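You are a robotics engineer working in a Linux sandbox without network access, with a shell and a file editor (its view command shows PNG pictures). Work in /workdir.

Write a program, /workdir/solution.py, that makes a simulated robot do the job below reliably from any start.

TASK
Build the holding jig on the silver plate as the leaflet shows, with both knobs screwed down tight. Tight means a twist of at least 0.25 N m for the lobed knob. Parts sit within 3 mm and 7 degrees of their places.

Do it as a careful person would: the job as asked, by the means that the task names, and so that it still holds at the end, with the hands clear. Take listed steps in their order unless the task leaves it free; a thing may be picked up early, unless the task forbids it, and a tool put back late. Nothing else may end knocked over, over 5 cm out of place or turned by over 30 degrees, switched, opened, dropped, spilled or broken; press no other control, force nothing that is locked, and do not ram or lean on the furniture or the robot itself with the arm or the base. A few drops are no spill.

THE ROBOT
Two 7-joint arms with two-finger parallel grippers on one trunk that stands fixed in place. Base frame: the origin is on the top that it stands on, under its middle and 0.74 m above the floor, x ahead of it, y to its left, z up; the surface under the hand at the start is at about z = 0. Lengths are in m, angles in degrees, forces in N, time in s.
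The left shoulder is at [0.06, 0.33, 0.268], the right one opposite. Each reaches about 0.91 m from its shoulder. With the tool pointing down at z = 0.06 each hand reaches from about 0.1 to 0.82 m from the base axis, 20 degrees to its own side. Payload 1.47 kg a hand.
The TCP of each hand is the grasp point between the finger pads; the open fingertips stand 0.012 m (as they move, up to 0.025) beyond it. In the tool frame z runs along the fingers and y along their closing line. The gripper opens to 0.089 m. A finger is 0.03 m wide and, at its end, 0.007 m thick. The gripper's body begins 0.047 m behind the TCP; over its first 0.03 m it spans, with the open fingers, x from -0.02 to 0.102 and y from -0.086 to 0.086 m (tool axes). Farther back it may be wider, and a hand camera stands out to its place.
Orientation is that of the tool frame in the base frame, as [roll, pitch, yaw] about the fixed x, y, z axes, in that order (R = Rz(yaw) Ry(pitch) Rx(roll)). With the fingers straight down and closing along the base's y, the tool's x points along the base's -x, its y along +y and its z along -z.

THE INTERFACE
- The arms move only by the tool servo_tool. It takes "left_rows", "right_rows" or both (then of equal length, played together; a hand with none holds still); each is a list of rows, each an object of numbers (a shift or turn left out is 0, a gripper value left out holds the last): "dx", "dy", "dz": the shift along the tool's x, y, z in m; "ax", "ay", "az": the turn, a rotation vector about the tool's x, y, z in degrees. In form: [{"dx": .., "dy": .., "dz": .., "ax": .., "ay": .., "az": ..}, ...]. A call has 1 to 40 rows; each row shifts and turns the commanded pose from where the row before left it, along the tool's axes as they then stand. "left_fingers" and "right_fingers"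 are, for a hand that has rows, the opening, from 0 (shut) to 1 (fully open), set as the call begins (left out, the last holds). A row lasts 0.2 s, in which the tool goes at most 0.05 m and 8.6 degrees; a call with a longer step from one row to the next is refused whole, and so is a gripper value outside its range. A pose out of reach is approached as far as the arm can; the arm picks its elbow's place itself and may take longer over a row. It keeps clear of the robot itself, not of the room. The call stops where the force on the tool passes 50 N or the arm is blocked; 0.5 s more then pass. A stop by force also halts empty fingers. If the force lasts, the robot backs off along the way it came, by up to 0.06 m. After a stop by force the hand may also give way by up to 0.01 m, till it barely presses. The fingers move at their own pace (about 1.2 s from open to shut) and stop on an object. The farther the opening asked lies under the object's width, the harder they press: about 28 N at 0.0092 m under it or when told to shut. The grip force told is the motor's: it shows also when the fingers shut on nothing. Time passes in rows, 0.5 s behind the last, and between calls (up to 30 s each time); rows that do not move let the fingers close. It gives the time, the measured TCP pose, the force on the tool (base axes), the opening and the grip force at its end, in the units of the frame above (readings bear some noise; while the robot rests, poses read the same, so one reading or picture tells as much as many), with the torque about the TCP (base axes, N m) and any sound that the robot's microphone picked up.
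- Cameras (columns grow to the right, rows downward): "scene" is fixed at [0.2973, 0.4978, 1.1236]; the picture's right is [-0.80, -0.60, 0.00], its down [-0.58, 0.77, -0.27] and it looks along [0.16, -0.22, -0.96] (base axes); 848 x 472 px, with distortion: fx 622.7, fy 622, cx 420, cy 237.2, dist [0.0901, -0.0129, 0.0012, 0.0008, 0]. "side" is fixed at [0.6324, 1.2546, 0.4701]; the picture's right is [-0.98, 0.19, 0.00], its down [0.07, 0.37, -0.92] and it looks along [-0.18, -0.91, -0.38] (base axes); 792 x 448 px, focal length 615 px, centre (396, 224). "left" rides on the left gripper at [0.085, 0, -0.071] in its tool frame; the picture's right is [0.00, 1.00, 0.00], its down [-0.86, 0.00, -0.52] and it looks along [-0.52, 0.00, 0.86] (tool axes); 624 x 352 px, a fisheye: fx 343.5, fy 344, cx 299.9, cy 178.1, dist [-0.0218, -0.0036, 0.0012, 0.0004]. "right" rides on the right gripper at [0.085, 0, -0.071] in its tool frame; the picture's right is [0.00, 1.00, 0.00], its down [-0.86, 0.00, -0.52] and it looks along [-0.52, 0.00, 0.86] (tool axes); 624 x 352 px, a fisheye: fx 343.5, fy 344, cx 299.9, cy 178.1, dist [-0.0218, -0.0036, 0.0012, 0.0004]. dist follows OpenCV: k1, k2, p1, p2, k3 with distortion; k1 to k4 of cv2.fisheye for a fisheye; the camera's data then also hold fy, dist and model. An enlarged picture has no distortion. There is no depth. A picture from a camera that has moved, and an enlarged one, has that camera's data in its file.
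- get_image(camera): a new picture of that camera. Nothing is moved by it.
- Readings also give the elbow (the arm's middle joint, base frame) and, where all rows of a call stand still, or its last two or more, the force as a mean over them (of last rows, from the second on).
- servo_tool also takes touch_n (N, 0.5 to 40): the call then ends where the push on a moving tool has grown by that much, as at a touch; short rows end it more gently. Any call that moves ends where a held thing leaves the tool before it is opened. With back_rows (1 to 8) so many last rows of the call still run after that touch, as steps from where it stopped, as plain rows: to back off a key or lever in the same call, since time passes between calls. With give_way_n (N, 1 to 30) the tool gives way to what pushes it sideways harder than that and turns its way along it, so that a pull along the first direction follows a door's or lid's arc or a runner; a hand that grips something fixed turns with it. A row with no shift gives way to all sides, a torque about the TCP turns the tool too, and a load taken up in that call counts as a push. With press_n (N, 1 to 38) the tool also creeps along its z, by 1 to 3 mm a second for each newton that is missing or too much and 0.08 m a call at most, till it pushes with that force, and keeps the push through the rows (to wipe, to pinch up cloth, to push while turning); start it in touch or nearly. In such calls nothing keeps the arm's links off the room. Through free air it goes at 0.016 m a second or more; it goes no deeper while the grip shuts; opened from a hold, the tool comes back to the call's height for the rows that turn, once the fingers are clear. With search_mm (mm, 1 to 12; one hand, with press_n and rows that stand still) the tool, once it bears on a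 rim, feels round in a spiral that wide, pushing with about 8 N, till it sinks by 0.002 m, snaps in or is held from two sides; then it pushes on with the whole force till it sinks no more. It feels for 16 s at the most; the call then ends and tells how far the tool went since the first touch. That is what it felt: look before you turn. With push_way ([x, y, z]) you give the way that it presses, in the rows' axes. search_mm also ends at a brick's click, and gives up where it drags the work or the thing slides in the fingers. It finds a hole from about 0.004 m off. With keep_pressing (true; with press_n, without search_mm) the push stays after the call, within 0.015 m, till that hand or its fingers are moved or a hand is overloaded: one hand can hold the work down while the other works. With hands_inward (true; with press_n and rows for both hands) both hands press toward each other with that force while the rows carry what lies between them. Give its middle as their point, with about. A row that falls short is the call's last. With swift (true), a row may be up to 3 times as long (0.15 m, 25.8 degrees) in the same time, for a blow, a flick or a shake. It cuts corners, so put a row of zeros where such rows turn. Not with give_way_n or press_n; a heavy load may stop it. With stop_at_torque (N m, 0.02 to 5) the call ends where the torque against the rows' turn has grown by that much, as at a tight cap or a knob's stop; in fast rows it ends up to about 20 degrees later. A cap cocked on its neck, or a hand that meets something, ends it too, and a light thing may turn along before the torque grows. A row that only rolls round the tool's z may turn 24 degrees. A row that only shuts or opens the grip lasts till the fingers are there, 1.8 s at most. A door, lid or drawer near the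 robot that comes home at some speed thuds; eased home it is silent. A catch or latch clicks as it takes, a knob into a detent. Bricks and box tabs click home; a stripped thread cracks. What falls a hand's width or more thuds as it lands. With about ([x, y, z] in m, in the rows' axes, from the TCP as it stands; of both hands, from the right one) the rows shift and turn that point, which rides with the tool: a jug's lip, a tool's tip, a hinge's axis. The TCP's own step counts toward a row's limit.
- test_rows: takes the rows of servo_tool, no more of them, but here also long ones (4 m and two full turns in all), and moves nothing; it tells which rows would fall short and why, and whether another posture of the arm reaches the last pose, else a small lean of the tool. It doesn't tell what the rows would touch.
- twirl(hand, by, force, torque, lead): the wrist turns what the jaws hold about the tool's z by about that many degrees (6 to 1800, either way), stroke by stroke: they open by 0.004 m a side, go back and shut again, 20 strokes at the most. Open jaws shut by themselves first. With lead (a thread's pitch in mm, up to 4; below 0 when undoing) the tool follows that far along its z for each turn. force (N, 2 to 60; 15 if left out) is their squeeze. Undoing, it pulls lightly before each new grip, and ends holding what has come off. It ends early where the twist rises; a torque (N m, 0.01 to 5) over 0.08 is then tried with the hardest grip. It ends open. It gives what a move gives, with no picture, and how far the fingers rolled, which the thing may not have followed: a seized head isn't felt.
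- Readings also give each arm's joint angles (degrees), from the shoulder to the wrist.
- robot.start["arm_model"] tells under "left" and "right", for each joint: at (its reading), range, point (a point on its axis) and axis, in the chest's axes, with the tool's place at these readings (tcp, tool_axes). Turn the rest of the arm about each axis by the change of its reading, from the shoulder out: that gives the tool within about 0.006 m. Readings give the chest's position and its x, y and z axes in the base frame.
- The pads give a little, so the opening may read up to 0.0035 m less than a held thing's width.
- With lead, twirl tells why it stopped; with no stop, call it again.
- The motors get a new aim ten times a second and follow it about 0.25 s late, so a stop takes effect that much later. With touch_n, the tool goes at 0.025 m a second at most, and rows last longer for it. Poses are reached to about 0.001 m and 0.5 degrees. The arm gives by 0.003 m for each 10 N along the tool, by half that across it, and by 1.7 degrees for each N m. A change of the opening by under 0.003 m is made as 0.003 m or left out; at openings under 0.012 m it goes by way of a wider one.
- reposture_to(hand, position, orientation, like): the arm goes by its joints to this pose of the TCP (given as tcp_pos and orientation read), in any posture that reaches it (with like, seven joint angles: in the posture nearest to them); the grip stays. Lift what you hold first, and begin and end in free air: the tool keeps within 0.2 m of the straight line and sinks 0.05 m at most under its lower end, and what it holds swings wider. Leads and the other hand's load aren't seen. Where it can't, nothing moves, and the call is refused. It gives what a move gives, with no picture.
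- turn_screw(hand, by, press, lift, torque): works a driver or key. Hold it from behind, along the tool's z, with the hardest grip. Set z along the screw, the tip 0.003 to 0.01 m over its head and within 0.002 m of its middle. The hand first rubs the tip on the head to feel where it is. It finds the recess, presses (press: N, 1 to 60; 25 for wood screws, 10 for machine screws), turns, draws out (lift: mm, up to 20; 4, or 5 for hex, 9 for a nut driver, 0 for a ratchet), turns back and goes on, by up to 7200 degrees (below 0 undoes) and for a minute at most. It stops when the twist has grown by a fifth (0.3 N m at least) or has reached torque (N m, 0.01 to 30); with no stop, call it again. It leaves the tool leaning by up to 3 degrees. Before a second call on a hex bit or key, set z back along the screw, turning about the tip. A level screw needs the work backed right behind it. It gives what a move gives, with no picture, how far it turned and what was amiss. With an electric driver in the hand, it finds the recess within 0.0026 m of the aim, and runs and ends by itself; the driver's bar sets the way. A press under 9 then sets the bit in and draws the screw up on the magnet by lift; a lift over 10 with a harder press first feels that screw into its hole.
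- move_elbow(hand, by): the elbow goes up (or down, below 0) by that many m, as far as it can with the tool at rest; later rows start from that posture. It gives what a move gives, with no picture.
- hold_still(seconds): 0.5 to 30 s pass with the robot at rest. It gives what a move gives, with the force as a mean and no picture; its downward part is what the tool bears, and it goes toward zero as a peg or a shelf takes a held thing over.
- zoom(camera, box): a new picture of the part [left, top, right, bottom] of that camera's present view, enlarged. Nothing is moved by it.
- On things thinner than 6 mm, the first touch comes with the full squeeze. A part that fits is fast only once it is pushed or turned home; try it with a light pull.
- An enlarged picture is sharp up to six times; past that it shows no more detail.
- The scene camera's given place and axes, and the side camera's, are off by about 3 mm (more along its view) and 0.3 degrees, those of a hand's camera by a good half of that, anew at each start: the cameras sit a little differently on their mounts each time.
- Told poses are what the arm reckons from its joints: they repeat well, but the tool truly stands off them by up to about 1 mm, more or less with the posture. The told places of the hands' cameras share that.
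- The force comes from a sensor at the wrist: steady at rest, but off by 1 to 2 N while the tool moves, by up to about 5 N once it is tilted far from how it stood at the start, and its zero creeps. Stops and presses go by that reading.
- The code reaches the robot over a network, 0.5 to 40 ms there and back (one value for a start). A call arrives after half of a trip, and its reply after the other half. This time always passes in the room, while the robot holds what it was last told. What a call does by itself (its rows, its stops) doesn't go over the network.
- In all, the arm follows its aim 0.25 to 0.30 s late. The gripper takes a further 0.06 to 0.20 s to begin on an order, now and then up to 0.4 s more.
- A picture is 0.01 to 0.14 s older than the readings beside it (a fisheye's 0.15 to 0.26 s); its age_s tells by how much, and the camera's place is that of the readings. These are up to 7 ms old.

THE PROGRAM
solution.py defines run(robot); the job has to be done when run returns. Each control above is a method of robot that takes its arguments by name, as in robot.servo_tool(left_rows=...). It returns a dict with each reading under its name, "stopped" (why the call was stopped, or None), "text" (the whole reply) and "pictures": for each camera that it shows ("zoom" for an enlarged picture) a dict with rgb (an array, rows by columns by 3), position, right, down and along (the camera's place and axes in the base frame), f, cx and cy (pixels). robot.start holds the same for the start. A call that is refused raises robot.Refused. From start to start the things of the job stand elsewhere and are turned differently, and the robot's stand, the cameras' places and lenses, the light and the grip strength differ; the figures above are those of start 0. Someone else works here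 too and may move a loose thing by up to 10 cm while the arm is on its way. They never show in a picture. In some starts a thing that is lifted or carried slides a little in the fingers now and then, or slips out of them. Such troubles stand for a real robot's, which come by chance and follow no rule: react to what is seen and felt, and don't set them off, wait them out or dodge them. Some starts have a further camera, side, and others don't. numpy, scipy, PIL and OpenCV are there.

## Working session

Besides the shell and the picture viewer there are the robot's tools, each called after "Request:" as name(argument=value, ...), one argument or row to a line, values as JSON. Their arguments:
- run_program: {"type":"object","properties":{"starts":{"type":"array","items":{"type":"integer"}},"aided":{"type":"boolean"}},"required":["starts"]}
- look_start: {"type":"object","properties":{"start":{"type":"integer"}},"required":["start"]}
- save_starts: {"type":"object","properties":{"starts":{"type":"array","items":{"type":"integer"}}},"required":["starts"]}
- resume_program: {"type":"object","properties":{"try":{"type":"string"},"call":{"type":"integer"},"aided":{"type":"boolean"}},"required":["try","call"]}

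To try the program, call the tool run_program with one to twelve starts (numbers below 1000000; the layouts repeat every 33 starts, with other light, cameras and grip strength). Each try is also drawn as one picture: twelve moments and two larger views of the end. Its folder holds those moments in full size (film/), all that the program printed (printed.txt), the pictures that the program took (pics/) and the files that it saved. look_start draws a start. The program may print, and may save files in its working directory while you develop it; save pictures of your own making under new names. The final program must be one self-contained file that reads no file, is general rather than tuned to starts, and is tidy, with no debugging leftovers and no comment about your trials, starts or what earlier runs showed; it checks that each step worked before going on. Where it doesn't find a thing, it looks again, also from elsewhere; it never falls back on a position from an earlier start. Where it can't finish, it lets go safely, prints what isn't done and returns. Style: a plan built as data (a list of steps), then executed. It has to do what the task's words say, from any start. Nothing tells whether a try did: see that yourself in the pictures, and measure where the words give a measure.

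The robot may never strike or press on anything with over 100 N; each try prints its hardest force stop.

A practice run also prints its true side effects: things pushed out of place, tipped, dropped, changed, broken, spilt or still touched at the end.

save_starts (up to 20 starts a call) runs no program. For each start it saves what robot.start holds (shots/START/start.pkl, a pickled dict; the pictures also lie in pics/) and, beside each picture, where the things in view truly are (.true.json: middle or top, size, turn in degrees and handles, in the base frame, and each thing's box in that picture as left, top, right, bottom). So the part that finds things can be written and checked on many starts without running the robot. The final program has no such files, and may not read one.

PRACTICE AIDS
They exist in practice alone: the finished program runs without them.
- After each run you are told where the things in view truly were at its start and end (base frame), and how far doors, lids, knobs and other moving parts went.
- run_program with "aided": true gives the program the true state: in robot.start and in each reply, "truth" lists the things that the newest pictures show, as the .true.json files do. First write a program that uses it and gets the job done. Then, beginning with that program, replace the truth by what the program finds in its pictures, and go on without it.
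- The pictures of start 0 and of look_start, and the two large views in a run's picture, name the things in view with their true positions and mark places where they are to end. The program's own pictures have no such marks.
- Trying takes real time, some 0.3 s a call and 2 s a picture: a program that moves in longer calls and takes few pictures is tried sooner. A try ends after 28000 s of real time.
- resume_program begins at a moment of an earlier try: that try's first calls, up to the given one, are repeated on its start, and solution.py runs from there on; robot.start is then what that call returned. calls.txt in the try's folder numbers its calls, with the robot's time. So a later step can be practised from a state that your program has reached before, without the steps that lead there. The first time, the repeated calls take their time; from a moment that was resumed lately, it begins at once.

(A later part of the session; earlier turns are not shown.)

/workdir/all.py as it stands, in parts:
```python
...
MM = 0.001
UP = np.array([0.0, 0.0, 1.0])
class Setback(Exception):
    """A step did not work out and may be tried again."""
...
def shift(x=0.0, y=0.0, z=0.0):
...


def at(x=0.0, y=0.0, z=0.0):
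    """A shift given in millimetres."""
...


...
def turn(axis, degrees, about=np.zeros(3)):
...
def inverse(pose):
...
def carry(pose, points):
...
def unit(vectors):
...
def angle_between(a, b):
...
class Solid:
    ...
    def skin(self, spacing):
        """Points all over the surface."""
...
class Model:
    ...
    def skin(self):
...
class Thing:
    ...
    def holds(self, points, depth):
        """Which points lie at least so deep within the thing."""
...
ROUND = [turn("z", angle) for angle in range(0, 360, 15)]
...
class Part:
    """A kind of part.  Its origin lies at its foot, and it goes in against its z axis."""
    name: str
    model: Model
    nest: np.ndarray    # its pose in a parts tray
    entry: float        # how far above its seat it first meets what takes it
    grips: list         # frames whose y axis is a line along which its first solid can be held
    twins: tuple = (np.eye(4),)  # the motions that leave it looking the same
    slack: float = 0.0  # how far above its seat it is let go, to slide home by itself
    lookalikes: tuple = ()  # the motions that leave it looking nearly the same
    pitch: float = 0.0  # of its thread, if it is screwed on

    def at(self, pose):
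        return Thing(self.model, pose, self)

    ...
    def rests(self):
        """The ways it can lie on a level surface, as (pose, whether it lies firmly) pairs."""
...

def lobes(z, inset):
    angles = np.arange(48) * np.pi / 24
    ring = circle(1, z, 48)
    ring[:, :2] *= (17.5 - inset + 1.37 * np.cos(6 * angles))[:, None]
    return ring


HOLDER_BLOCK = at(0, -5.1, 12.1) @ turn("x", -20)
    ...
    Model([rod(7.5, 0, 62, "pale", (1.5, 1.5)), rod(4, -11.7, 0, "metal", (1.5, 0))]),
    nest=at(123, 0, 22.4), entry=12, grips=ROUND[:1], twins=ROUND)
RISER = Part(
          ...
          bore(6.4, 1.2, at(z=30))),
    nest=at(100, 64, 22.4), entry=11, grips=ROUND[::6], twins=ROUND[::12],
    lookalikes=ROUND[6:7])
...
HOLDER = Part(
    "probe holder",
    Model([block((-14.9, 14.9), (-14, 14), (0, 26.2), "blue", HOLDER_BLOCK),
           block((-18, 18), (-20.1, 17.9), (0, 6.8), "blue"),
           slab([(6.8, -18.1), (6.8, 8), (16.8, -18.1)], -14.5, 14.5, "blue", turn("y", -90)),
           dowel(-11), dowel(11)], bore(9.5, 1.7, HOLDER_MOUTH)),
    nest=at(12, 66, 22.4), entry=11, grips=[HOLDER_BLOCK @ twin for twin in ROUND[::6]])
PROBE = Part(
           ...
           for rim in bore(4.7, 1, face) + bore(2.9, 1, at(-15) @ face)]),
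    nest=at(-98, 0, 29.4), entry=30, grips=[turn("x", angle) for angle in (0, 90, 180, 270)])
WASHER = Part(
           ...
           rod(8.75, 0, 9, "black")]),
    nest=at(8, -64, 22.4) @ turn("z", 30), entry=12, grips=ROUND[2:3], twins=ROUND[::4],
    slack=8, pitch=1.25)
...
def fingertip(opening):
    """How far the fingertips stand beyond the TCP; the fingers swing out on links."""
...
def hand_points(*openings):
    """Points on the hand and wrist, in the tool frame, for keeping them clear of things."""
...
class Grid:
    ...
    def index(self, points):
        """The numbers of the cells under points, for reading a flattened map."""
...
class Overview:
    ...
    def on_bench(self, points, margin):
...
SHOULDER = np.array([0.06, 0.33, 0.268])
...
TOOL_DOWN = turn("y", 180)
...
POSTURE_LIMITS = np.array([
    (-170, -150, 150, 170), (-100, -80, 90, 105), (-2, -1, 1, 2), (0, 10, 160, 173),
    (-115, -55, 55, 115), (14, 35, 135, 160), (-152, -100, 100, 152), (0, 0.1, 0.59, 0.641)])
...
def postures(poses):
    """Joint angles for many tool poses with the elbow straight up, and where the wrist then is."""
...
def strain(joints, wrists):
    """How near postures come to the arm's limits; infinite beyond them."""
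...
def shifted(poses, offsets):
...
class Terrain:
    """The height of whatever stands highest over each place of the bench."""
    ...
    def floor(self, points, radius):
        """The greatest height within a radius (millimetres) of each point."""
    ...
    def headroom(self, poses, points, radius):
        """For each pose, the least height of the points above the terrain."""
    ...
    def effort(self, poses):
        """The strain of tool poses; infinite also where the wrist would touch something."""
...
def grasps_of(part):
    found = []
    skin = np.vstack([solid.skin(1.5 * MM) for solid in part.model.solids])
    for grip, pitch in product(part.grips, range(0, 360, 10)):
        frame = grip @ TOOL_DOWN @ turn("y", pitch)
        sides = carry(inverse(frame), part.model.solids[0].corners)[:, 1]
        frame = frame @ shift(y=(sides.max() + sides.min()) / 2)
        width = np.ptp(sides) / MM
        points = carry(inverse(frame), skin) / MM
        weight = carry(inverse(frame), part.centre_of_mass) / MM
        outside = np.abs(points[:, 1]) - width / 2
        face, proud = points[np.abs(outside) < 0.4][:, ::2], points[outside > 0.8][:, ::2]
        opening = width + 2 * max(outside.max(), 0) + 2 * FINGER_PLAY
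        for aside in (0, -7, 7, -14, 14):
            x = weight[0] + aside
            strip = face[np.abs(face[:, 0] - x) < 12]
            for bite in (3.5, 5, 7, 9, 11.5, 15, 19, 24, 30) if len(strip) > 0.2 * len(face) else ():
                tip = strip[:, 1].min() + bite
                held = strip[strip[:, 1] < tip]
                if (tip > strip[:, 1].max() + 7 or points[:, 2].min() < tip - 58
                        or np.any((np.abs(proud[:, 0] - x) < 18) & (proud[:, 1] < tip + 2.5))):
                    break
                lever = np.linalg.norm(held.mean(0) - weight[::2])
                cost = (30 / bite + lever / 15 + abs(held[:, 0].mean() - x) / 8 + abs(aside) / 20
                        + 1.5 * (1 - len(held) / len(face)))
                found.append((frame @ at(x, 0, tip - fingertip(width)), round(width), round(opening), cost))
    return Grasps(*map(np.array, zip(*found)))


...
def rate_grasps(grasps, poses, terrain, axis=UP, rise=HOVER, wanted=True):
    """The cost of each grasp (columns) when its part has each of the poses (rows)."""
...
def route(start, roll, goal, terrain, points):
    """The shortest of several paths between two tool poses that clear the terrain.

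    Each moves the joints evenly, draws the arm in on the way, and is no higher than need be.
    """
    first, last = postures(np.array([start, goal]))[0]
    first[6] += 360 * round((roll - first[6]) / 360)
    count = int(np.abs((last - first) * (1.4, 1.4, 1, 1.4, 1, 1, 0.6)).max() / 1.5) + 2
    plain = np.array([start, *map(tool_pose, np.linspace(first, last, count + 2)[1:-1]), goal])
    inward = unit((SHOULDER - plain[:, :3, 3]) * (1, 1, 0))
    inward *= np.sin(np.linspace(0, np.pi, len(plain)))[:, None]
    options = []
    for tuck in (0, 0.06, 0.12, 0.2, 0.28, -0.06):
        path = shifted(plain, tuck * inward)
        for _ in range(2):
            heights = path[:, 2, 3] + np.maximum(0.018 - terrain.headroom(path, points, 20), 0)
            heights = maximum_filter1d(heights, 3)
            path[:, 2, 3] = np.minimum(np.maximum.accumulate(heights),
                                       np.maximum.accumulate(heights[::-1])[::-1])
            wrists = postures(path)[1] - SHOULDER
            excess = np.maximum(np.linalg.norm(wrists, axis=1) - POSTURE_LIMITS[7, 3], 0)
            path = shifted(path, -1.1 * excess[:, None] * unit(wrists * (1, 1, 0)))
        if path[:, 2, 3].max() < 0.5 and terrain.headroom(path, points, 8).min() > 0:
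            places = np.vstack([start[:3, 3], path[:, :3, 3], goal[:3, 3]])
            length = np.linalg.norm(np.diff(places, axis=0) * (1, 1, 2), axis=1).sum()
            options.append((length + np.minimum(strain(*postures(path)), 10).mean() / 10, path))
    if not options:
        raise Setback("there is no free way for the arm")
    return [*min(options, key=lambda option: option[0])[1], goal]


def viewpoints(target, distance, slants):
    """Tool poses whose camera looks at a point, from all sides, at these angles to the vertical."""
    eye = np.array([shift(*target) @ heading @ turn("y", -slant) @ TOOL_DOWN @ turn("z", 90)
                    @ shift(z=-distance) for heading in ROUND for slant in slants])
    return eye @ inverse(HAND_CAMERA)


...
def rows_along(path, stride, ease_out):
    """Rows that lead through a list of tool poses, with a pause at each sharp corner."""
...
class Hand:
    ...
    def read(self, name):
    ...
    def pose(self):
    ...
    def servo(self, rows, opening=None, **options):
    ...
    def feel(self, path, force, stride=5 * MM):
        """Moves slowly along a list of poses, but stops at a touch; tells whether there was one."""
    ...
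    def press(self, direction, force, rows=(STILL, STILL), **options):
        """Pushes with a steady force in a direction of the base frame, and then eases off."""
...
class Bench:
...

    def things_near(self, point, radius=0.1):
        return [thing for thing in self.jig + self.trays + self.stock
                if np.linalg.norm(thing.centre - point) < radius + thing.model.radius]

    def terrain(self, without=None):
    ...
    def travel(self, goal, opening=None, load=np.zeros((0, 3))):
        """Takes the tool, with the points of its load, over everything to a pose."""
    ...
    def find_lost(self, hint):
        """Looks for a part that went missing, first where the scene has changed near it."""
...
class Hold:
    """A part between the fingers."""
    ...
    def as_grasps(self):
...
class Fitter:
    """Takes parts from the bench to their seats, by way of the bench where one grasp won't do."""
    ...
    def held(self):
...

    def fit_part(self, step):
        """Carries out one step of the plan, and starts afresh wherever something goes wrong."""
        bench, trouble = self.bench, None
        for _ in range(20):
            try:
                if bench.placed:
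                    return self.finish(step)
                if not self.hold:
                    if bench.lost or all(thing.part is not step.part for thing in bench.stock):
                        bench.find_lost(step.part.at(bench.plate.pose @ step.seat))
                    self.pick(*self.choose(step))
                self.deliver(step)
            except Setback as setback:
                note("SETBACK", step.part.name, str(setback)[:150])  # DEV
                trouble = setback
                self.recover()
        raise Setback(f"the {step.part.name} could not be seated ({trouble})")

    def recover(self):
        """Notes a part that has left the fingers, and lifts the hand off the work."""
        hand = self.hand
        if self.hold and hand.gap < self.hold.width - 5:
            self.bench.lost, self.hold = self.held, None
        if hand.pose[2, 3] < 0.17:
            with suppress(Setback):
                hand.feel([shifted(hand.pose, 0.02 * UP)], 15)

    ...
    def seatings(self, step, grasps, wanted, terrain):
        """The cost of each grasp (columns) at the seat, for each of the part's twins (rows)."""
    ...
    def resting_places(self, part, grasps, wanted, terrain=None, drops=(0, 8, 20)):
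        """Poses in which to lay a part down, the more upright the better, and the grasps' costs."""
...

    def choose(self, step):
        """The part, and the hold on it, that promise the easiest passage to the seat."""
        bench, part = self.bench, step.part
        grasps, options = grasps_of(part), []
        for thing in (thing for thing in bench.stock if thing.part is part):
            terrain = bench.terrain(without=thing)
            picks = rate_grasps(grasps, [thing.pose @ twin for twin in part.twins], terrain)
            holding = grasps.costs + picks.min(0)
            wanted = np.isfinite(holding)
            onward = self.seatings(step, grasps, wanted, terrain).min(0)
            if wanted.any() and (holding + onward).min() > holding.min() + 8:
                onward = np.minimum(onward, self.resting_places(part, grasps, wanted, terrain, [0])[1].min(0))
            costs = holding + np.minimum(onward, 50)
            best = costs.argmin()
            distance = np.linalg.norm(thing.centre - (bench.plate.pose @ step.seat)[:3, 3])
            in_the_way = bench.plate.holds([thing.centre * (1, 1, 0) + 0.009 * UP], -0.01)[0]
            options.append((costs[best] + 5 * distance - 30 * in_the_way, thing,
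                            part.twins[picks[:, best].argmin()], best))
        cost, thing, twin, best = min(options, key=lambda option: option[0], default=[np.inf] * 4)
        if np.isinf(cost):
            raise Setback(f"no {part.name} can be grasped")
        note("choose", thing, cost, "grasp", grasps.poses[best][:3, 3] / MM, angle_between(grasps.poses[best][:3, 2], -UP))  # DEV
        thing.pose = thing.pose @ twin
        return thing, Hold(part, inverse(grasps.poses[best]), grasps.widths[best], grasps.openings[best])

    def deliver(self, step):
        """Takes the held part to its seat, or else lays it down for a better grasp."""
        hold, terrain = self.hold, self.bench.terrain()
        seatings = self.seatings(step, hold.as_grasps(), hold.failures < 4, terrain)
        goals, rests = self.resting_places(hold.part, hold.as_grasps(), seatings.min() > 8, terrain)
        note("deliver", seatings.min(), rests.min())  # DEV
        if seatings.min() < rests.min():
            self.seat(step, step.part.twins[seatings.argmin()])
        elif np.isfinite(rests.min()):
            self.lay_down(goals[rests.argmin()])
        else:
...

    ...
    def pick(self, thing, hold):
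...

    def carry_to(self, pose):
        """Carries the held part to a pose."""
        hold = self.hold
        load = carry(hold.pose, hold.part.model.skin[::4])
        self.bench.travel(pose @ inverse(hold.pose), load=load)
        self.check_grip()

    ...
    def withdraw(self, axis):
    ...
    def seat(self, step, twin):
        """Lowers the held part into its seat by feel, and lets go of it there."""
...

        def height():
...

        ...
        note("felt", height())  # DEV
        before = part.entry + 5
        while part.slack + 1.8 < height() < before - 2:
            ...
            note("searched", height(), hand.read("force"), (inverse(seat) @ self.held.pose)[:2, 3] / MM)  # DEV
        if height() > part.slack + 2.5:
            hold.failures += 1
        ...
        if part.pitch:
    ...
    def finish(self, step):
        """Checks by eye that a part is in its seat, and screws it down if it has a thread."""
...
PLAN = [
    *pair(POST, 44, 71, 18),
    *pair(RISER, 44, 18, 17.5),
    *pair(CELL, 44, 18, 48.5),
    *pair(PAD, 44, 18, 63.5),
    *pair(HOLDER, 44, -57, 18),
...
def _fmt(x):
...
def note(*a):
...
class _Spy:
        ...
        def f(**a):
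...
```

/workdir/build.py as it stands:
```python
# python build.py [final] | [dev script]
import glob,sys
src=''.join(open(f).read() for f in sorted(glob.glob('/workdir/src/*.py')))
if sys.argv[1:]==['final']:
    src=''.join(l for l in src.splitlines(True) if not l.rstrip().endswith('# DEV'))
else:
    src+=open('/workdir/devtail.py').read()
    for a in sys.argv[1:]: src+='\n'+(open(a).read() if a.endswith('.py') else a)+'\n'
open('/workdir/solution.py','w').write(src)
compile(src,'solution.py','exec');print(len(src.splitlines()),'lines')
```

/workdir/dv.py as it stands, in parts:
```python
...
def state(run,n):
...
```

View /workdir/v/a.png

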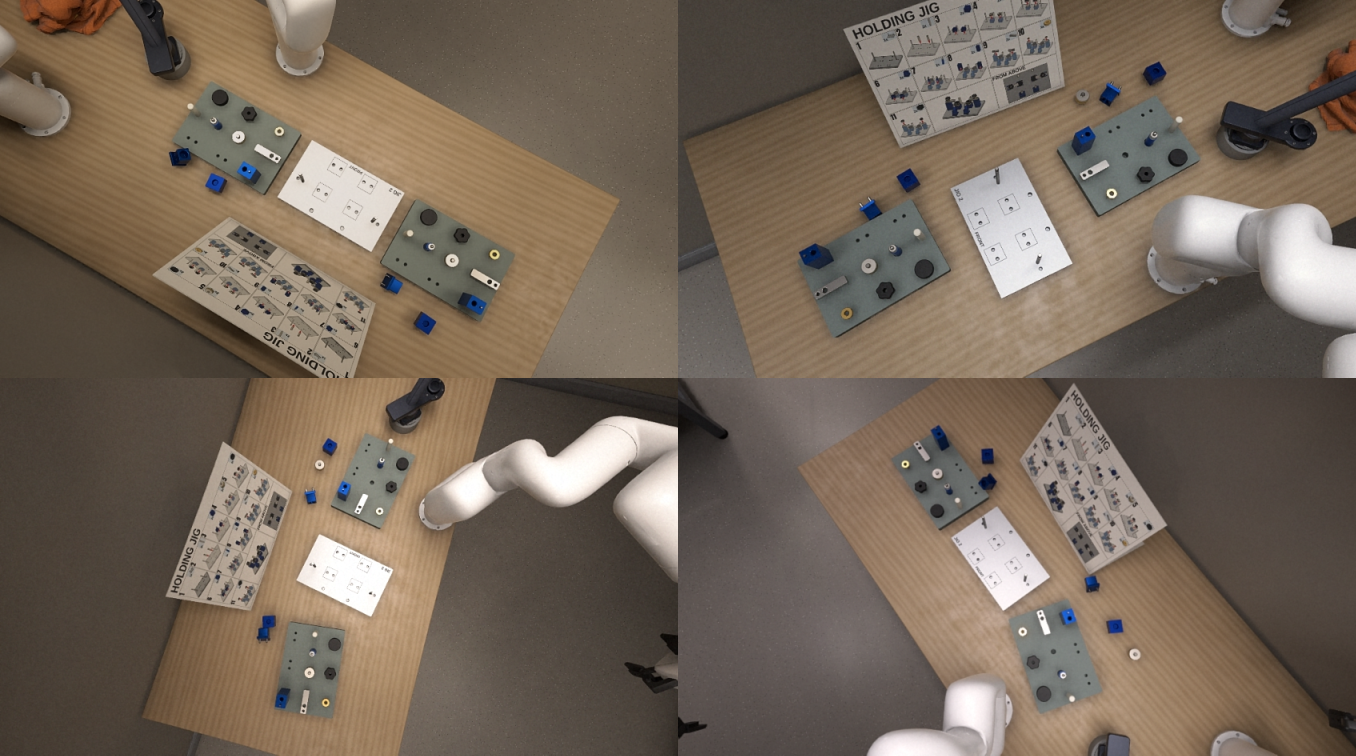

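```bash
cd /workdir && tail -12 runs/014_start46/moves.txt | cut -c1-170; cat > t.py <<'EOF'
exec(open('dv.py').read())
b=state('014_start46',9);f=Fitter(b)
th,hold=f.choose(PLAN[9]);b.stock.remove(th);f.hold=hold
start=shifted(th.pose@inverse(hold.pose),0.035*UP)
ter=b.terrain();goals,rests=f.resting_places(HOLDER,hold.as_grasps(),True,ter)
goal=shifted(goals[rests.argmin()],0.03*UP)@inverse(hold.pose)
print(start,goal,postures(np.array([start,goal]))[0],b.leaflets[0].pose)
load=carry(hold.pose,HOLDER.model.skin[::4]);pts=np.vstack([hand_points(30)[::3],load])
first,last=postures(np.array([start,goal]))[0]
plain=np.array(list(map(tool_pose,np.linspace(first,last,20))))
print(plain[:,:3,3]/MM,ter.headroom(plain,pts,20)/MM,ter.headroom(plain,pts,8)/MM)
try: print(len(route(start,first[6],goal,ter,pts)))
except Setback as e: print(e)
EOF
python t.py
```

```text
159.9 servo_tool {'left_rows': 7} -> [0.576, 0.3525, 0.1201] F[-0.2, -0.1, -0.2] M[0.04, -0.03, -0.01] gap45.6 q[-20, 22, 16, 107, 3, 60, 44] left joints allow a turn abo
165.0 servo_tool {'left_rows': 21, 'left_fingers': 0.52} -> [0.3841, -0.0341, 0.0901] F[0.1, -0.3, -0.2] M[0.03, 0.02, 0.01] gap45.6 q[12, 26, 42, 113, -26, 60, -17] left
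166.0 move_elbow {'hand': 'left', 'by': 0.2} -> [0.3842, -0.0341, 0.0902] F[0.0, 0.1, -0.6] M[0.0, 0.01, 0.0] gap45.6 q[20, 24, 33, 113, -21, 58, -20] left hand out of re
169.5 servo_tool {'left_rows': 14, 'touch_n': 6} -> [0.381, -0.034, 0.0285] F[0.0, 0.0, -0.2] M[0.0, 0.01, 0.0] gap45.6 q[23, 30, 30, 115, -26, 51, -16] left joints allow
171.1 servo_tool {'left_rows': 2, 'left_fingers': 0.0} -> [0.3809, -0.034, 0.0285] F[-0.1, 0.2, -0.2] M[-0.03, 0.02, 0.01] gap30.0 q[23, 30, 30, 115, -26, 51, -16] left j
173.0 servo_tool {'left_rows': 7} -> [0.3818, -0.0341, 0.0641] F[0.0, -0.1, -1.3] M[0.0, 0.01, -0.01] gap30.0 q[21, 26, 32, 114, -23, 55, -19] left joints allow a turn ab
174.9 servo_tool {'left_rows': 6, 'touch_n': 15} -> [0.3816, -0.034, 0.0839] F[0.1, -0.1, -1.1] M[0.01, 0.03, 0.01] gap30.0 q[20, 24, 33, 114, -22, 57, -20] left joints a
176.8 servo_tool {'left_rows': 6, 'touch_n': 15} -> [0.3815, -0.0343, 0.103] F[0.2, -0.2, -1.3] M[0.02, 0.03, 0.0] gap30.0 q[20, 22, 34, 113, -20, 60, -21] left joints al
178.6 servo_tool {'left_rows': 6, 'touch_n': 15} -> [0.3819, -0.0338, 0.1231] F[-0.1, -0.2, -0.3] M[0.04, -0.01, -0.01] gap0.0 q[20, 20, 34, 112, -18, 62, -22] left joint
180.5 servo_tool {'left_rows': 6, 'touch_n': 15} -> [0.3823, -0.0339, 0.1434] F[-0.1, -0.2, -0.3] M[0.02, -0.02, -0.01] gap0.0 q[19, 18, 35, 111, -17, 65, -24] left joint
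182.3 servo_tool {'left_rows': 6, 'touch_n': 15} -> [0.3822, -0.0338, 0.1625] F[0.1, 0.1, -0.3] M[0.0, 0.02, 0.0] gap0.0 q[19, 16, 35, 109, -16, 68, -24] left joints allo
184.1 servo_tool {'left_rows': 6, 'touch_n': 15} -> [0.3823, -0.0344, 0.1827] F[0.1, -0.1, -0.2] M[0.02, 0.01, 0.0] gap0.0 q[19, 15, 36, 107, -15, 70, -26] left joints al
0 #-1 choose probe holder[380.1 -16.2 16.7 y4.7 t110.2] 25.39 grasp (0.00 16.88 27.28) 100.00
[[ 0.08 -1.   -0.03  0.38]
 [-0.98 -0.08  0.18 -0.03]
 [-0.18  0.01 -0.98  0.06]
 [ 0.    0.    0.    1.  ]] [[ 0.49 -0.87 -0.09  0.47]
 [-0.85 -0.5   0.15  0.61]
 [-0.17  0.   -0.98  0.06]
 [ 0.    0.    0.    1.  ]] [[ 50.47  22.23   0.   115.21  -6.57  51.59 -30.39]
 [-31.49  19.96   0.   121.68 -15.94  39.19 -79.03]] [[-0.72  0.7  -0.    0.6 ]
 [-0.7  -0.72 -0.    0.19]
 [-0.   -0.    1.    0.  ]
 [ 0.    0.    0.    1.  ]]
[[381.7  -33.58  64.45]
 [409.33  -8.22  64.04]
 [434.92  19.21  63.65]
 [458.33  48.53  63.27]
 [479.42  79.58  62.92]
 [498.07 112.16  62.58]
 [514.15 146.09  62.26]
 [527.59 181.16  61.95]
 [538.3  217.16  61.67]
 [546.23 253.89  61.39]
 [551.32 291.11  61.14]
 [553.56 328.62  60.9 ]
 [552.92 366.2   60.67]
 [549.42 403.62  60.46]
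 [543.08 440.66  60.26]
 [533.94 477.11  60.08]
 [522.05 512.77  59.91]
 [507.49 547.41  59.75]
 [490.35 580.85  59.6 ]
 [470.73 612.89  59.46]] [  34.8  -602.16 -602.25  -84.03 -133.18 -117.87  -97.66  -72.63  -88.16  -88.37  -45.11  -45.02  -28.38   12.71    7.29    4.83    0.77   14.38   30.06   30.  ] [  34.8   -29.93  -54.17  -43.9  -113.49  -98.19  -77.97  -52.94  -23.11  -88.15  -45.11  -40.51  -27.6    12.71   16.06    8.03    7.97   30.15   30.06   30.  ]
81
```

```bash
cd /workdir && cat > ed.py <<'EOF'
def sub(path, old, new, count=1):
    s=open(path).read()
    assert s.count(old)>=1, (path, old)
    assert count!=1 or s.count(old)==1, (path, old, s.count(old))
    open(path,'w').write(s.replace(old,new))
def between(path, a, b, new):
    s=open(path).read();i=s.index(a);j=s.index(b,i+1) if b else len(s)
    open(path,'w').write(s[:i]+new+s[j:])
A,B,C,D,E,F,G,H=('src/'+n+'.py' for n in 'a_geometry b_models c_vision d_layout e_planning f_arm g_bench h_fitter'.split())
EOF
python - <<'EOF'
from ed import *
sub(B,'    grips: list         # frames whose y axis is a line along which its first solid can be held','    grips: list         # (solid, frame): that solid can be held along the y axis of that frame')
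sub(B,'def lobes(z, inset):','''def across(frames, solid=0):
    return [(solid, frame) for frame in frames]


def lobes(z, inset):''')
sub(B,'grips=ROUND[:1]','grips=across(ROUND[:1])',0)
sub(B,'grips=ROUND[::6]','grips=across(ROUND[::6])',0)
sub(B,'grips=ROUND[2:3]','grips=across(ROUND[2:3])')
sub(B,' grips=[HOLDER_BLOCK @ twin for twin in ROUND[::6]])','\n    grips=across(HOLDER_BLOCK @ ROUND[::6]) + across(ROUND[::6], solid=1))')
sub(B,' grips=[turn("x", angle) for angle in (0, 90, 180, 270)])','\n    grips=across(ROUND[::6] + [turn("x", 90), turn("x", -90)]))')
sub(E,'for grip, pitch in product(part.grips','for (solid, grip), pitch in product(part.grips')
sub(E,'part.model.solids[0].corners)[:, 1]','part.model.solids[solid].corners)[:, 1]')
between(E,'    inward *= np.sin(','    if not options:','''    inward *= np.minimum(2.5 * np.sin(np.linspace(0, np.pi, len(plain))), 1)[:, None]
    options = []
    for tuck in (0, 0.04, 0.1, 0.18, 0.26, -0.05):
        path = shifted(plain, tuck * inward)
        for _ in range(2):
            wide, close = (np.maximum(0.018 - terrain.headroom(path, points, r), 0) for r in (20, 4))
            heights = maximum_filter1d(path[:, 2, 3] + np.where(wide < 0.25, wide, close), 3)
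            path[:, 2, 3] = np.minimum(np.maximum.accumulate(heights),
                                       np.maximum.accumulate(heights[::-1])[::-1])
            wrists = postures(path)[1] - SHOULDER
            excess = np.maximum(np.linalg.norm(wrists, axis=1) - POSTURE_LIMITS[7, 3], 0)
            path = shifted(path, -1.1 * excess[:, None] * unit(wrists * (1, 1, 0)))
        if path[:, 2, 3].max() < 0.5:
            places = np.vstack([start[:3, 3], path[:, :3, 3], goal[:3, 3]])
            cost = np.linalg.norm(np.diff(places, axis=0) * (1, 1, 2), axis=1).sum()
            cost += np.minimum(strain(*postures(path)), 10).mean() / 10 + 2 * np.mean(wide > 0.25)
            if terrain.headroom(path, points, 2).min() > 0:
                options.append((cost, path))
''')
# fitter
between(H,'    def fit_part(self, step):','    def recover(self):','''    def fit_part(self, step):
        """Carries out one step of the plan, and starts afresh wherever something goes wrong."""
        bench, part, trouble = self.bench, step.part, "it kept shifting in the fingers"
        for _ in range(24):
            try:
                if bench.placed:
                    return self.finish(step)
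                if not self.hold:
                    for _ in range(2):
                        if bench.lost or not bench.stock_of(part):
                            bench.find_lost(part.at(bench.plate.pose @ step.seat))
                    if not bench.stock_of(part):
                        trouble = "it was not found"
                        break
                    self.fetch(step)
                self.deliver(step)
            except Setback as setback:
                note("SETBACK", part.name, str(setback)[:150])  # DEV
                trouble = setback
                self.recover()
        raise Setback(f"the {step.side} {part.name} could not be seated: {trouble}")

''')
between(H,'    def choose(self, step):','    def deliver(self, step):','''    def best_hold(self, step, thing):
        """The hold on a part that promises the easiest passage to the seat: cost, twin and hold."""
        part, grasps, terrain = thing.part, grasps_of(thing.part), self.bench.terrain(without=thing)
        picks = rate_grasps(grasps, [thing.pose @ twin for twin in part.twins], terrain)
        holding = grasps.costs + picks.min(0)
        wanted = np.isfinite(holding)
        onward = self.seatings(step, grasps, wanted, terrain).min(0)
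        if wanted.any() and (holding + onward).min() > holding.min() + 8:
            onward = np.minimum(onward, self.resting_places(part, grasps, wanted, terrain, [0])[1].min(0))
        costs = holding + np.minimum(onward, 50)
        best = costs.argmin()
        hold = Hold(part, inverse(grasps.poses[best]), grasps.widths[best], grasps.openings[best])
        return costs[best], part.twins[picks[:, best].argmin()], hold

    def fetch(self, step):
        """Picks up the handiest part of a kind, or first drags it clear if none can be grasped."""
        plate, options = self.bench.plate, []
        for thing in self.bench.stock_of(step.part):
            cost, twin, hold = self.best_hold(step, thing)
            distance = np.linalg.norm(thing.centre - (plate.pose @ step.seat)[:3, 3])
            in_the_way = plate.holds([thing.centre * (1, 1, 0) + 0.009 * UP], -0.01)[0]
            options.append((min(cost, 100) + 5 * distance - 200 * in_the_way, cost, thing, twin, hold))
        _, cost, thing, twin, hold = min(options, key=lambda option: option[0])
        note("choose", thing, cost, "grasp", inverse(hold.pose)[:3, 3] / MM, angle_between(hold.pose[2, :3], -UP), hold.width)  # DEV
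        if np.isinf(cost):
            self.drag(thing)
            raise Setback(f"the {step.part.name} lies where it cannot be grasped")
        thing.pose = thing.pose @ twin
        self.pick(thing, hold)

''')
sub(H,'    def carry_to(self, pose):','''    def drag(self, thing):
        """Draws a part out into the open with the shut fingertips on its top."""
        bench, hand = self.bench, self.hand
        tool, pull = plan_drag(thing, bench.terrain(without=thing), bench.overview)
        bench.travel(shifted(tool, 0.04 * UP), 0)
        bench.stock.remove(thing)
        bench.lost = thing
        if hand.feel([shifted(tool, 0.035 * UP), shifted(tool, -0.008 * UP)], 2, stride=3 * MM):
            start = shifted(hand.pose, -1.3 * MM * UP)
            hand.servo(rows_along([hand.pose, start], MM, False))
            note("drag", hand.read("force"), pull / MM)  # DEV
            hand.feel([shifted(hand.pose, pull)], 12)
            thing.pose = shifted(thing.pose, (hand.pose - start)[:3, 3] * (1, 1, 0))
            note("dragged", hand.read("force"), thing)  # DEV
        self.withdraw(UP)

    def carry_to(self, pose):''')
sub(H,'''        load = carry(hold.pose, hold.part.model.skin[::4])
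''','''        load = carry(hold.pose, hold.part.model.skin[::5])
        load = np.vstack([load, load + (0, 0, 10 * MM)])  # it may slide out a little on the way
''')
between(H,'        before = part.entry + 5','        if height() > part.slack + 2.5:','''        stalls = 0
        while stalls < 2 and height() > part.slack + 1.8:
            before = height()
            hand.press(inward, 12, **({"search_mm": 3} if stalls else {}))
            stalls = stalls + 1 if height() > before - 1.5 else 0
            note("pushed", stalls, height(), hand.read("force"), (inverse(seat) @ self.held.pose)[:2, 3] / MM)  # DEV
''')
sub(G,'    def things_near(self','''    def stock_of(self, part):
        return [thing for thing in self.stock if thing.part is part]

    def things_near(self''')
sub(E,'def viewpoints(','''def plan_drag(thing, terrain, overview):
    """Where the shut fingertips can bear on a part, and a pull that takes it into the open."""
    middle = carry(thing.pose, thing.part.centre_of_mass)
    skin = carry(thing.pose, thing.model.skin)
    top = shift(*middle[:2], Terrain([thing]).floor(middle[None], 5)[0])
    leans = np.tile((0, 15, -15, 30, -30, 45, -45), len(ROUND))
    tools = np.array([top @ heading @ turn("y", lean) @ TOOL_DOWN @ at(z=-fingertip(0))
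                      for heading, lean in zip(np.repeat(ROUND, 7, axis=0), leans)])
    options = []
    for heading, length in product(ROUND, (0.04, 0.07)):
        pull, stages = length * heading[:3, 0], np.linspace(0, 1, 5)
        costs = terrain.effort(tools) + terrain.effort(shifted(tools, pull)) + np.abs(leans) / 15 + 20 * length
        for stage in stages:
            costs[terrain.headroom(shifted(tools, stage * pull), hand_points(0)[::2], 3) < 2 * MM] = np.inf
            costs += 40 * np.mean(terrain.floor(skin + stage * pull, 0) > skin[:, 2] + 2 * MM)
        end = (middle + pull)[None]
        for radius in (20, 30, 45, 60, 80):
            costs += 2 * (terrain.floor(end, radius) > skin[:, 2].min() + 3 * MM)
        costs += 20 * ~overview.on_bench(end, 0.04)
        options.append((costs.min(), tools[costs.argmin()], pull))
    cost, tool, pull = min(options, key=lambda option: option[0])
    if np.isinf(cost):
        raise Setback(f"the {thing.part.name} lies out of reach")
    return tool, pull


def viewpoints(''')
EOF
cat > t.py <<'EOF'
exec(open('dv.py').read())
_ST['quiet']=True
for run in sorted(glob.glob('runs/*/state0.pkl')):
    run=run.split('/')[1]
    try: b=state(run,0)
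    except Exception as e: print(run,e);continue
    f=Fitter(b);out=[]
    for n,st in enumerate(PLAN[:10]):
        t=time.time()
        opts=[(f.best_hold(st,th),th) for th in b.stock_of(st.part)]
        if not opts: out.append('none');continue
        (c,tw,h),th=min(opts,key=lambda o:o[0][0])
        s='%.0f'%c
        if np.isinf(c):
            try: tool,pull=plan_drag(th,b.terrain(without=th),b.overview);s+='(drag %s lean %.0f)'%(_fmt(pull/MM),angle_between(tool[:3,2],-UP))
            except Setback: s+='(NO DRAG)'
        out.append(s);b.stock.remove(th);b.built.append((st.part,st.seat))
    print(run,' '.join(out),flush=True)
EOF
time python t.py
```

```text
010_start41 3 3 5 5 3 3 4 6 3 3
011_start41 3 3 5 5 3 3 4 6 3 3
013_start33 3 3 5 5 3 3 4 6 21 25
013_start41 3 3 5 5 3 3 4 6 3 3
013_start43 3 3 5 6 3 4 4 6 3 3
014_start34 3 3 5 6 4 4 4 6 11 24
014_start36 3 3 5 5 3 3 4 6 19 20
014_start38 3 4 5 5 3 3 4 7 20 20
014_start40 3 4 5 8 3 4 4 8 7 23
014_start46 3 4 5 5 4 5 4 6 4 23
014_start49 3 4 5 8 3 3 4 6 3 23
real	0m55.506s
user	0m54.764s
sys	0m0.310s
```

```bash
cd /workdir && cat > chain.py <<'EOF'
exec(open('dv.py').read())
_ST['quiet']=True
rng=np.random.default_rng(int(sys.argv[1]))
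def chain(b,st,th):
    f=Fitter(b);log=[]
    for k in range(6):
        c,tw,h=f.best_hold(st,th)
        if np.isinf(c):
            try: tool,pull=plan_drag(th,b.terrain(without=th),b.overview);th.pose=shifted(th.pose,pull);log.append('drag');continue
            except Setback: return log+['NODRAG']
        ter=b.terrain(without=th)
        s=f.seatings(st,h.as_grasps(),True,ter);goals,rests=f.resting_places(st.part,h.as_grasps(),s.min()>8,ter)
        if s.min()<rests.min(): return log+['seat(%.0f+%.0f)'%(c-s.min(),s.min())]
        if np.isinf(rests.min()): return log+['ASHELD']
        g=goals[rests.argmin()];drop=carry(g,st.part.model.corners)[:,2].min();th.pose=shifted(g,-drop*UP)
        log.append('%.0f>%.0f%s'%(c,angle_between(g[:3,2],UP),'d%.0f'%(drop/MM) if drop>MM else ''))
    return log+['LOOP']
for n in range(0,20,2):
    st=PLAN[n+1];b=state('013_start43',n+1);b.stock=[t for t in b.stock if t.part is not st.part]
    for rest,firm in st.part.rests:
        ter=b.terrain()
        while True:
            xy=rng.uniform((0.2,-0.05),(0.8,0.65));pose=shift(*xy)@turn('z',rng.uniform(0,360))@rest
            sk=carry(pose,st.part.model.skin);fl=ter.floor(sk,0)
            if np.ptp(fl)<1e-4 and fl[0]<0.03 and b.overview.on_bench(pose[None,:3,3],0.03)[0] and (ter.floor(sk,8)>fl[0]+0.003).any(): break
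        th=st.part.at(shifted(pose,fl[0]*UP));b.stock.append(th);s=_fmt(th)
        print(s,' '.join(chain(b,st,th)),flush=True);b.stock.remove(th)
EOF
(time python chain.py 1 > c1.txt 2>&1) 2>&1 | grep real & python chain.py 2 > c2.txt 2>&1; wait; paste -d'|' <(cut -c1-100 c1.txt) <(sed 's/^[^[]*//' c2.txt | cut -c1-100)
```

```text
real	0m54.740s
stop post[366.1 62.5 7.5 y-95.2 t90.0] drag 26>90 seat(12+2)|[506.6 573.8 7.5 y-165.2 t90.0] seat(12+2)
stop post[716.8 563.6 59.2 y-10.1 t180.0] 29>90 seat(12+2)|[267.6 -36.1 36.9 y119.9 t180.0] 30>90 seat(12+2)
stop post[696.1 569.9 59.2 y-122.3 t0.0] seat(4+0)|[207.7 157.6 59.2 y3.5 t0.0] seat(4+0)
riser block[243.9 130.5 42.9 y94.7 t180.0] 27>90 19>90 19>90 19>90 19>90 19>90 LOOP|[251.7 128.5 42.9 y43.5 t180.0] 28>90 19>90 19>90 19>90 19>90 19>90 LOOP
riser block[419.0 263.9 36.0 y132.4 t90.0] drag 19>90 19>90 19>90 19>90 19>90 LOOP|[776.3 447.4 18.0 y-94.2 t90.0] 23>90 19>90 seat(12+4)
riser block[783.0 492.3 18.0 y-75.2 t90.0] drag drag 22>90 seat(8+3)|[679.4 380.4 18.0 y101.9 t90.0] 19>34 seat(4+1)
riser block[417.6 482.6 17.9 y9.5 t33.7] seat(4+1)|[338.8 -4.2 17.9 y60.7 t33.7] seat(5+3)
riser block[664.3 320.5 20.5 y-139.8 t0.0] seat(4+1)|[235.3 152.5 42.9 y116.4 t0.0] seat(4+1)
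load cell[220.3 80.8 37.4 y50.7 t148.3] 33>90 seat(10+2)|[380.3 -10.5 15.0 y79.8 t148.3] 31>148 22>90 seat(10+2)
load cell[227.6 72.4 37.9 y-111.0 t180.0] 27>148 23>90 seat(10+2)|[213.1 175.7 37.9 y100.5 t180.0] 30>148 23>90 seat(10+2)
load cell[373.0 18.4 14.7 y-93.9 t41.0] seat(9+1)|[562.4 591.2 14.7 y-29.6 t41.0] seat(7+0)
load cell[329.9 240.3 16.0 y-105.1 t90.0] drag drag 21>90 seat(9+2)|[688.5 592.3 38.4 y22.1 t90.0] 25>90 seat(9+2)
load cell[267.9 276.2 15.5 y33.2 t0.0] seat(7+1)|[649.0 566.7 37.9 y-28.6 t0.0] seat(3+0)
rest pad[747.6 310.6 6.5 y-70.7 t180.0] 38>180 29>90 seat(5+3)|[513.8 177.5 6.5 y180.0 t180.0] 31>90 seat(5+3)
rest pad[573.9 298.9 6.5 y13.3 t0.0] seat(4+0)|[231.5 181.0 28.9 y-91.6 t0.0] seat(7+0)
rest pad[296.4 259.4 20.0 y70.1 t90.0] drag seat(9+6)|[406.5 443.5 20.0 y-71.9 t90.0] seat(11+5)
probe holder[614.8 533.1 39.1 y128.7 t110.0] 33>31 seat(3+0)|[594.4 504.1 39.1 y14.5 t110.0] 24>110 19>31 seat(4+0)
probe holder[629.6 339.6 17.2 y-27.7 t95.1] 23>95 21>95 21>95 21>95 21>95 21>95 LOOP|[286.0 269.2 17.2 y147.7 t95.1] 24>95 21>95 21>95 21>95 21>95 21>95 LOOP
probe holder[625.6 456.2 39.6 y109.9 t95.1] 21>95 seat(18+2)|[605.2 258.7 17.2 y-127.5 t95.1] 24>31 seat(5+0)
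probe holder[258.6 213.5 41.1 y164.3 t92.0] 20>34 seat(3+0)|[382.6 296.5 36.7 y-76.8 t92.0] 30>92 seat(8+3)
probe holder[392.1 435.5 21.9 y-166.1 t160.0] 27>92 seat(8+3)|[524.3 426.6 39.9 y-121.1 t160.0] 28>95 seat(12+7)
probe holder[415.8 329.7 40.8 y132.6 t30.6] seat(11+1)|[287.6 348.7 22.8 y-169.9 t30.6] seat(4+1)
probe holder[421.1 343.7 41.3 y-33.9 t33.9] seat(4+1)|[578.8 250.0 23.3 y36.2 t33.9] seat(4+2)
probe holder[485.4 157.6 27.7 y-145.0 t37.6] drag 28>95 21>95 21>95 21>95 21>95 LOOP|[336.3 56.1 27.7 y-127.0 t37.6] seat(14+6)
probe holder[461.7 514.9 27.7 y78.1 t37.6] seat(13+5)|[366.3 416.3 27.7 y-145.0 t37.6] seat(16+1)
touch probe[459.6 141.3 9.0 y39.2 t90.0] 26>90 seat(9+3)|[381.2 13.7 9.0 y0.4 t90.0] ASHELD
touch probe[400.2 173.1 37.0 y-74.4 t0.0] seat(3+0)|[421.9 446.0 37.0 y-114.1 t0.0] seat(3+0)
touch probe[526.0 387.2 55.0 y29.5 t180.0] 36>90 seat(9+3)|[510.3 159.6 37.0 y-132.4 t180.0] 29>90 seat(9+3)
clamp tower[790.5 313.9 15.0 y-28.1 t90.0] drag 29>90 seat(10+6)|[513.4 204.8 15.0 y-113.0 t90.0] 22>90 seat(10+6)
clamp tower[695.1 381.4 15.0 y-175.7 t90.0] 20>90 seat(8+4)|[414.7 88.4 15.0 y-71.3 t90.0] 22>90 seat(9+4)
clamp tower[282.4 273.8 18.0 y-57.3 t90.0] 24>90 seat(16+2)|[503.3 563.3 18.0 y177.6 t90.0] 20>90 19>90 19>90 19>90 19>90 19>90 LOOP
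clamp tower[343.0 397.0 18.0 y-170.2 t90.0] 22>90 seat(9+2)|[242.4 302.7 18.0 y23.5 t90.0] 23>90 seat(6+6)
clamp tower[622.9 331.7 39.2 y166.9 t23.4] seat(4+1)|[644.9 312.7 39.2 y80.8 t23.4] seat(4+1)
clamp tower[629.2 293.7 40.9 y62.9 t160.9] 25>90 seat(7+3)|[762.3 449.2 40.9 y-178.3 t160.9] 29>161 23>90 seat(9+2)
clamp arm[365.1 -13.1 9.0 y44.0 t180.0] 28>90 seat(6+5)|[216.9 137.1 31.4 y18.3 t180.0] 29>90 seat(10+1)
clamp arm[682.5 407.7 8.9 y-140.5 t90.0] 24>90 19>51 seat(7+2)|[356.6 299.2 26.9 y-53.9 t90.0] 27>90 17>51 seat(7+2)
clamp arm[476.8 509.3 8.9 y-123.9 t90.0] 24>90 17>51 seat(7+2)|[700.1 625.5 31.3 y43.0 t90.0] seat(14+2)
clamp arm[279.1 210.2 28.9 y155.2 t5.9] seat(5+1)|[352.4 14.4 6.5 y10.8 t5.9] seat(5+1)
clamp arm[695.6 395.1 8.8 y-151.3 t51.5] seat(11+2)|[557.4 589.3 8.8 y56.8 t51.5] seat(11+6)
clamp arm[293.2 258.9 8.8 y151.1 t51.5] seat(14+3)|[390.4 -37.9 8.8 y-78.8 t51.5] 17>51 seat(6+1)
clamp arm[697.0 412.3 34.4 y146.9 t90.0] seat(7+4)|[327.5 358.7 34.3 y148.7 t90.0] 21>90 seat(6+5)
clamp arm[336.8 89.7 34.4 y170.0 t90.0] 20>6 seat(4+1)|[477.2 216.3 34.4 y30.0 t90.0] 20>6 seat(4+1)
brass washer[397.8 314.8 21.0 y-76.6 t0.0] NODRAG|[351.6 382.5 3.0 y13.0 t0.0] seat(13+1)
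brass washer[262.6 -7.6 11.4 y28.5 t90.0] 25>90 seat(7+8)|[513.1 336.9 29.4 y61.2 t90.0] NODRAG
lobed knob[520.3 555.0 10.9 y-154.1 t180.0] 35>180 32>180 32>180 32>180 32>180 32>180 LOOP|[460.9 495.5 10.9 y67.1 t180.0] 39>180 32>180 32>180 32>180 32>180 32>180 LOOP
lobed knob[543.4 268.7 10.8 y3.2 t0.0] seat(4+0)|[313.9 252.7 10.8 y-22.9 t0.0] 15>0 seat(2+0)
lobed knob[457.8 113.6 13.5 y18.8 t52.6] drag 57>0d20 seat(2+0)|[561.8 296.0 13.5 y173.3 t52.6] 15>0 seat(2+0)
lobed knob[729.2 439.8 13.7 y-159.6 t48.4] drag drag drag 12>0 seat(2+0)|[279.7 302.8 13.7 y-148.1 t48.4] 25>0 seat(2+0)
lobed knob[611.4 258.1 13.7 y171.6 t48.4] drag 20>0 seat(2+0)|[605.3 347.1 13.7 y-99.8 t48.4] drag 15>0 seat(2+0)
lobed knob[565.7 591.5 17.1 y-92.3 t90.0] drag 19>0 seat(2+0)|[400.9 52.8 17.1 y25.2 t90.0] ASHELD
```

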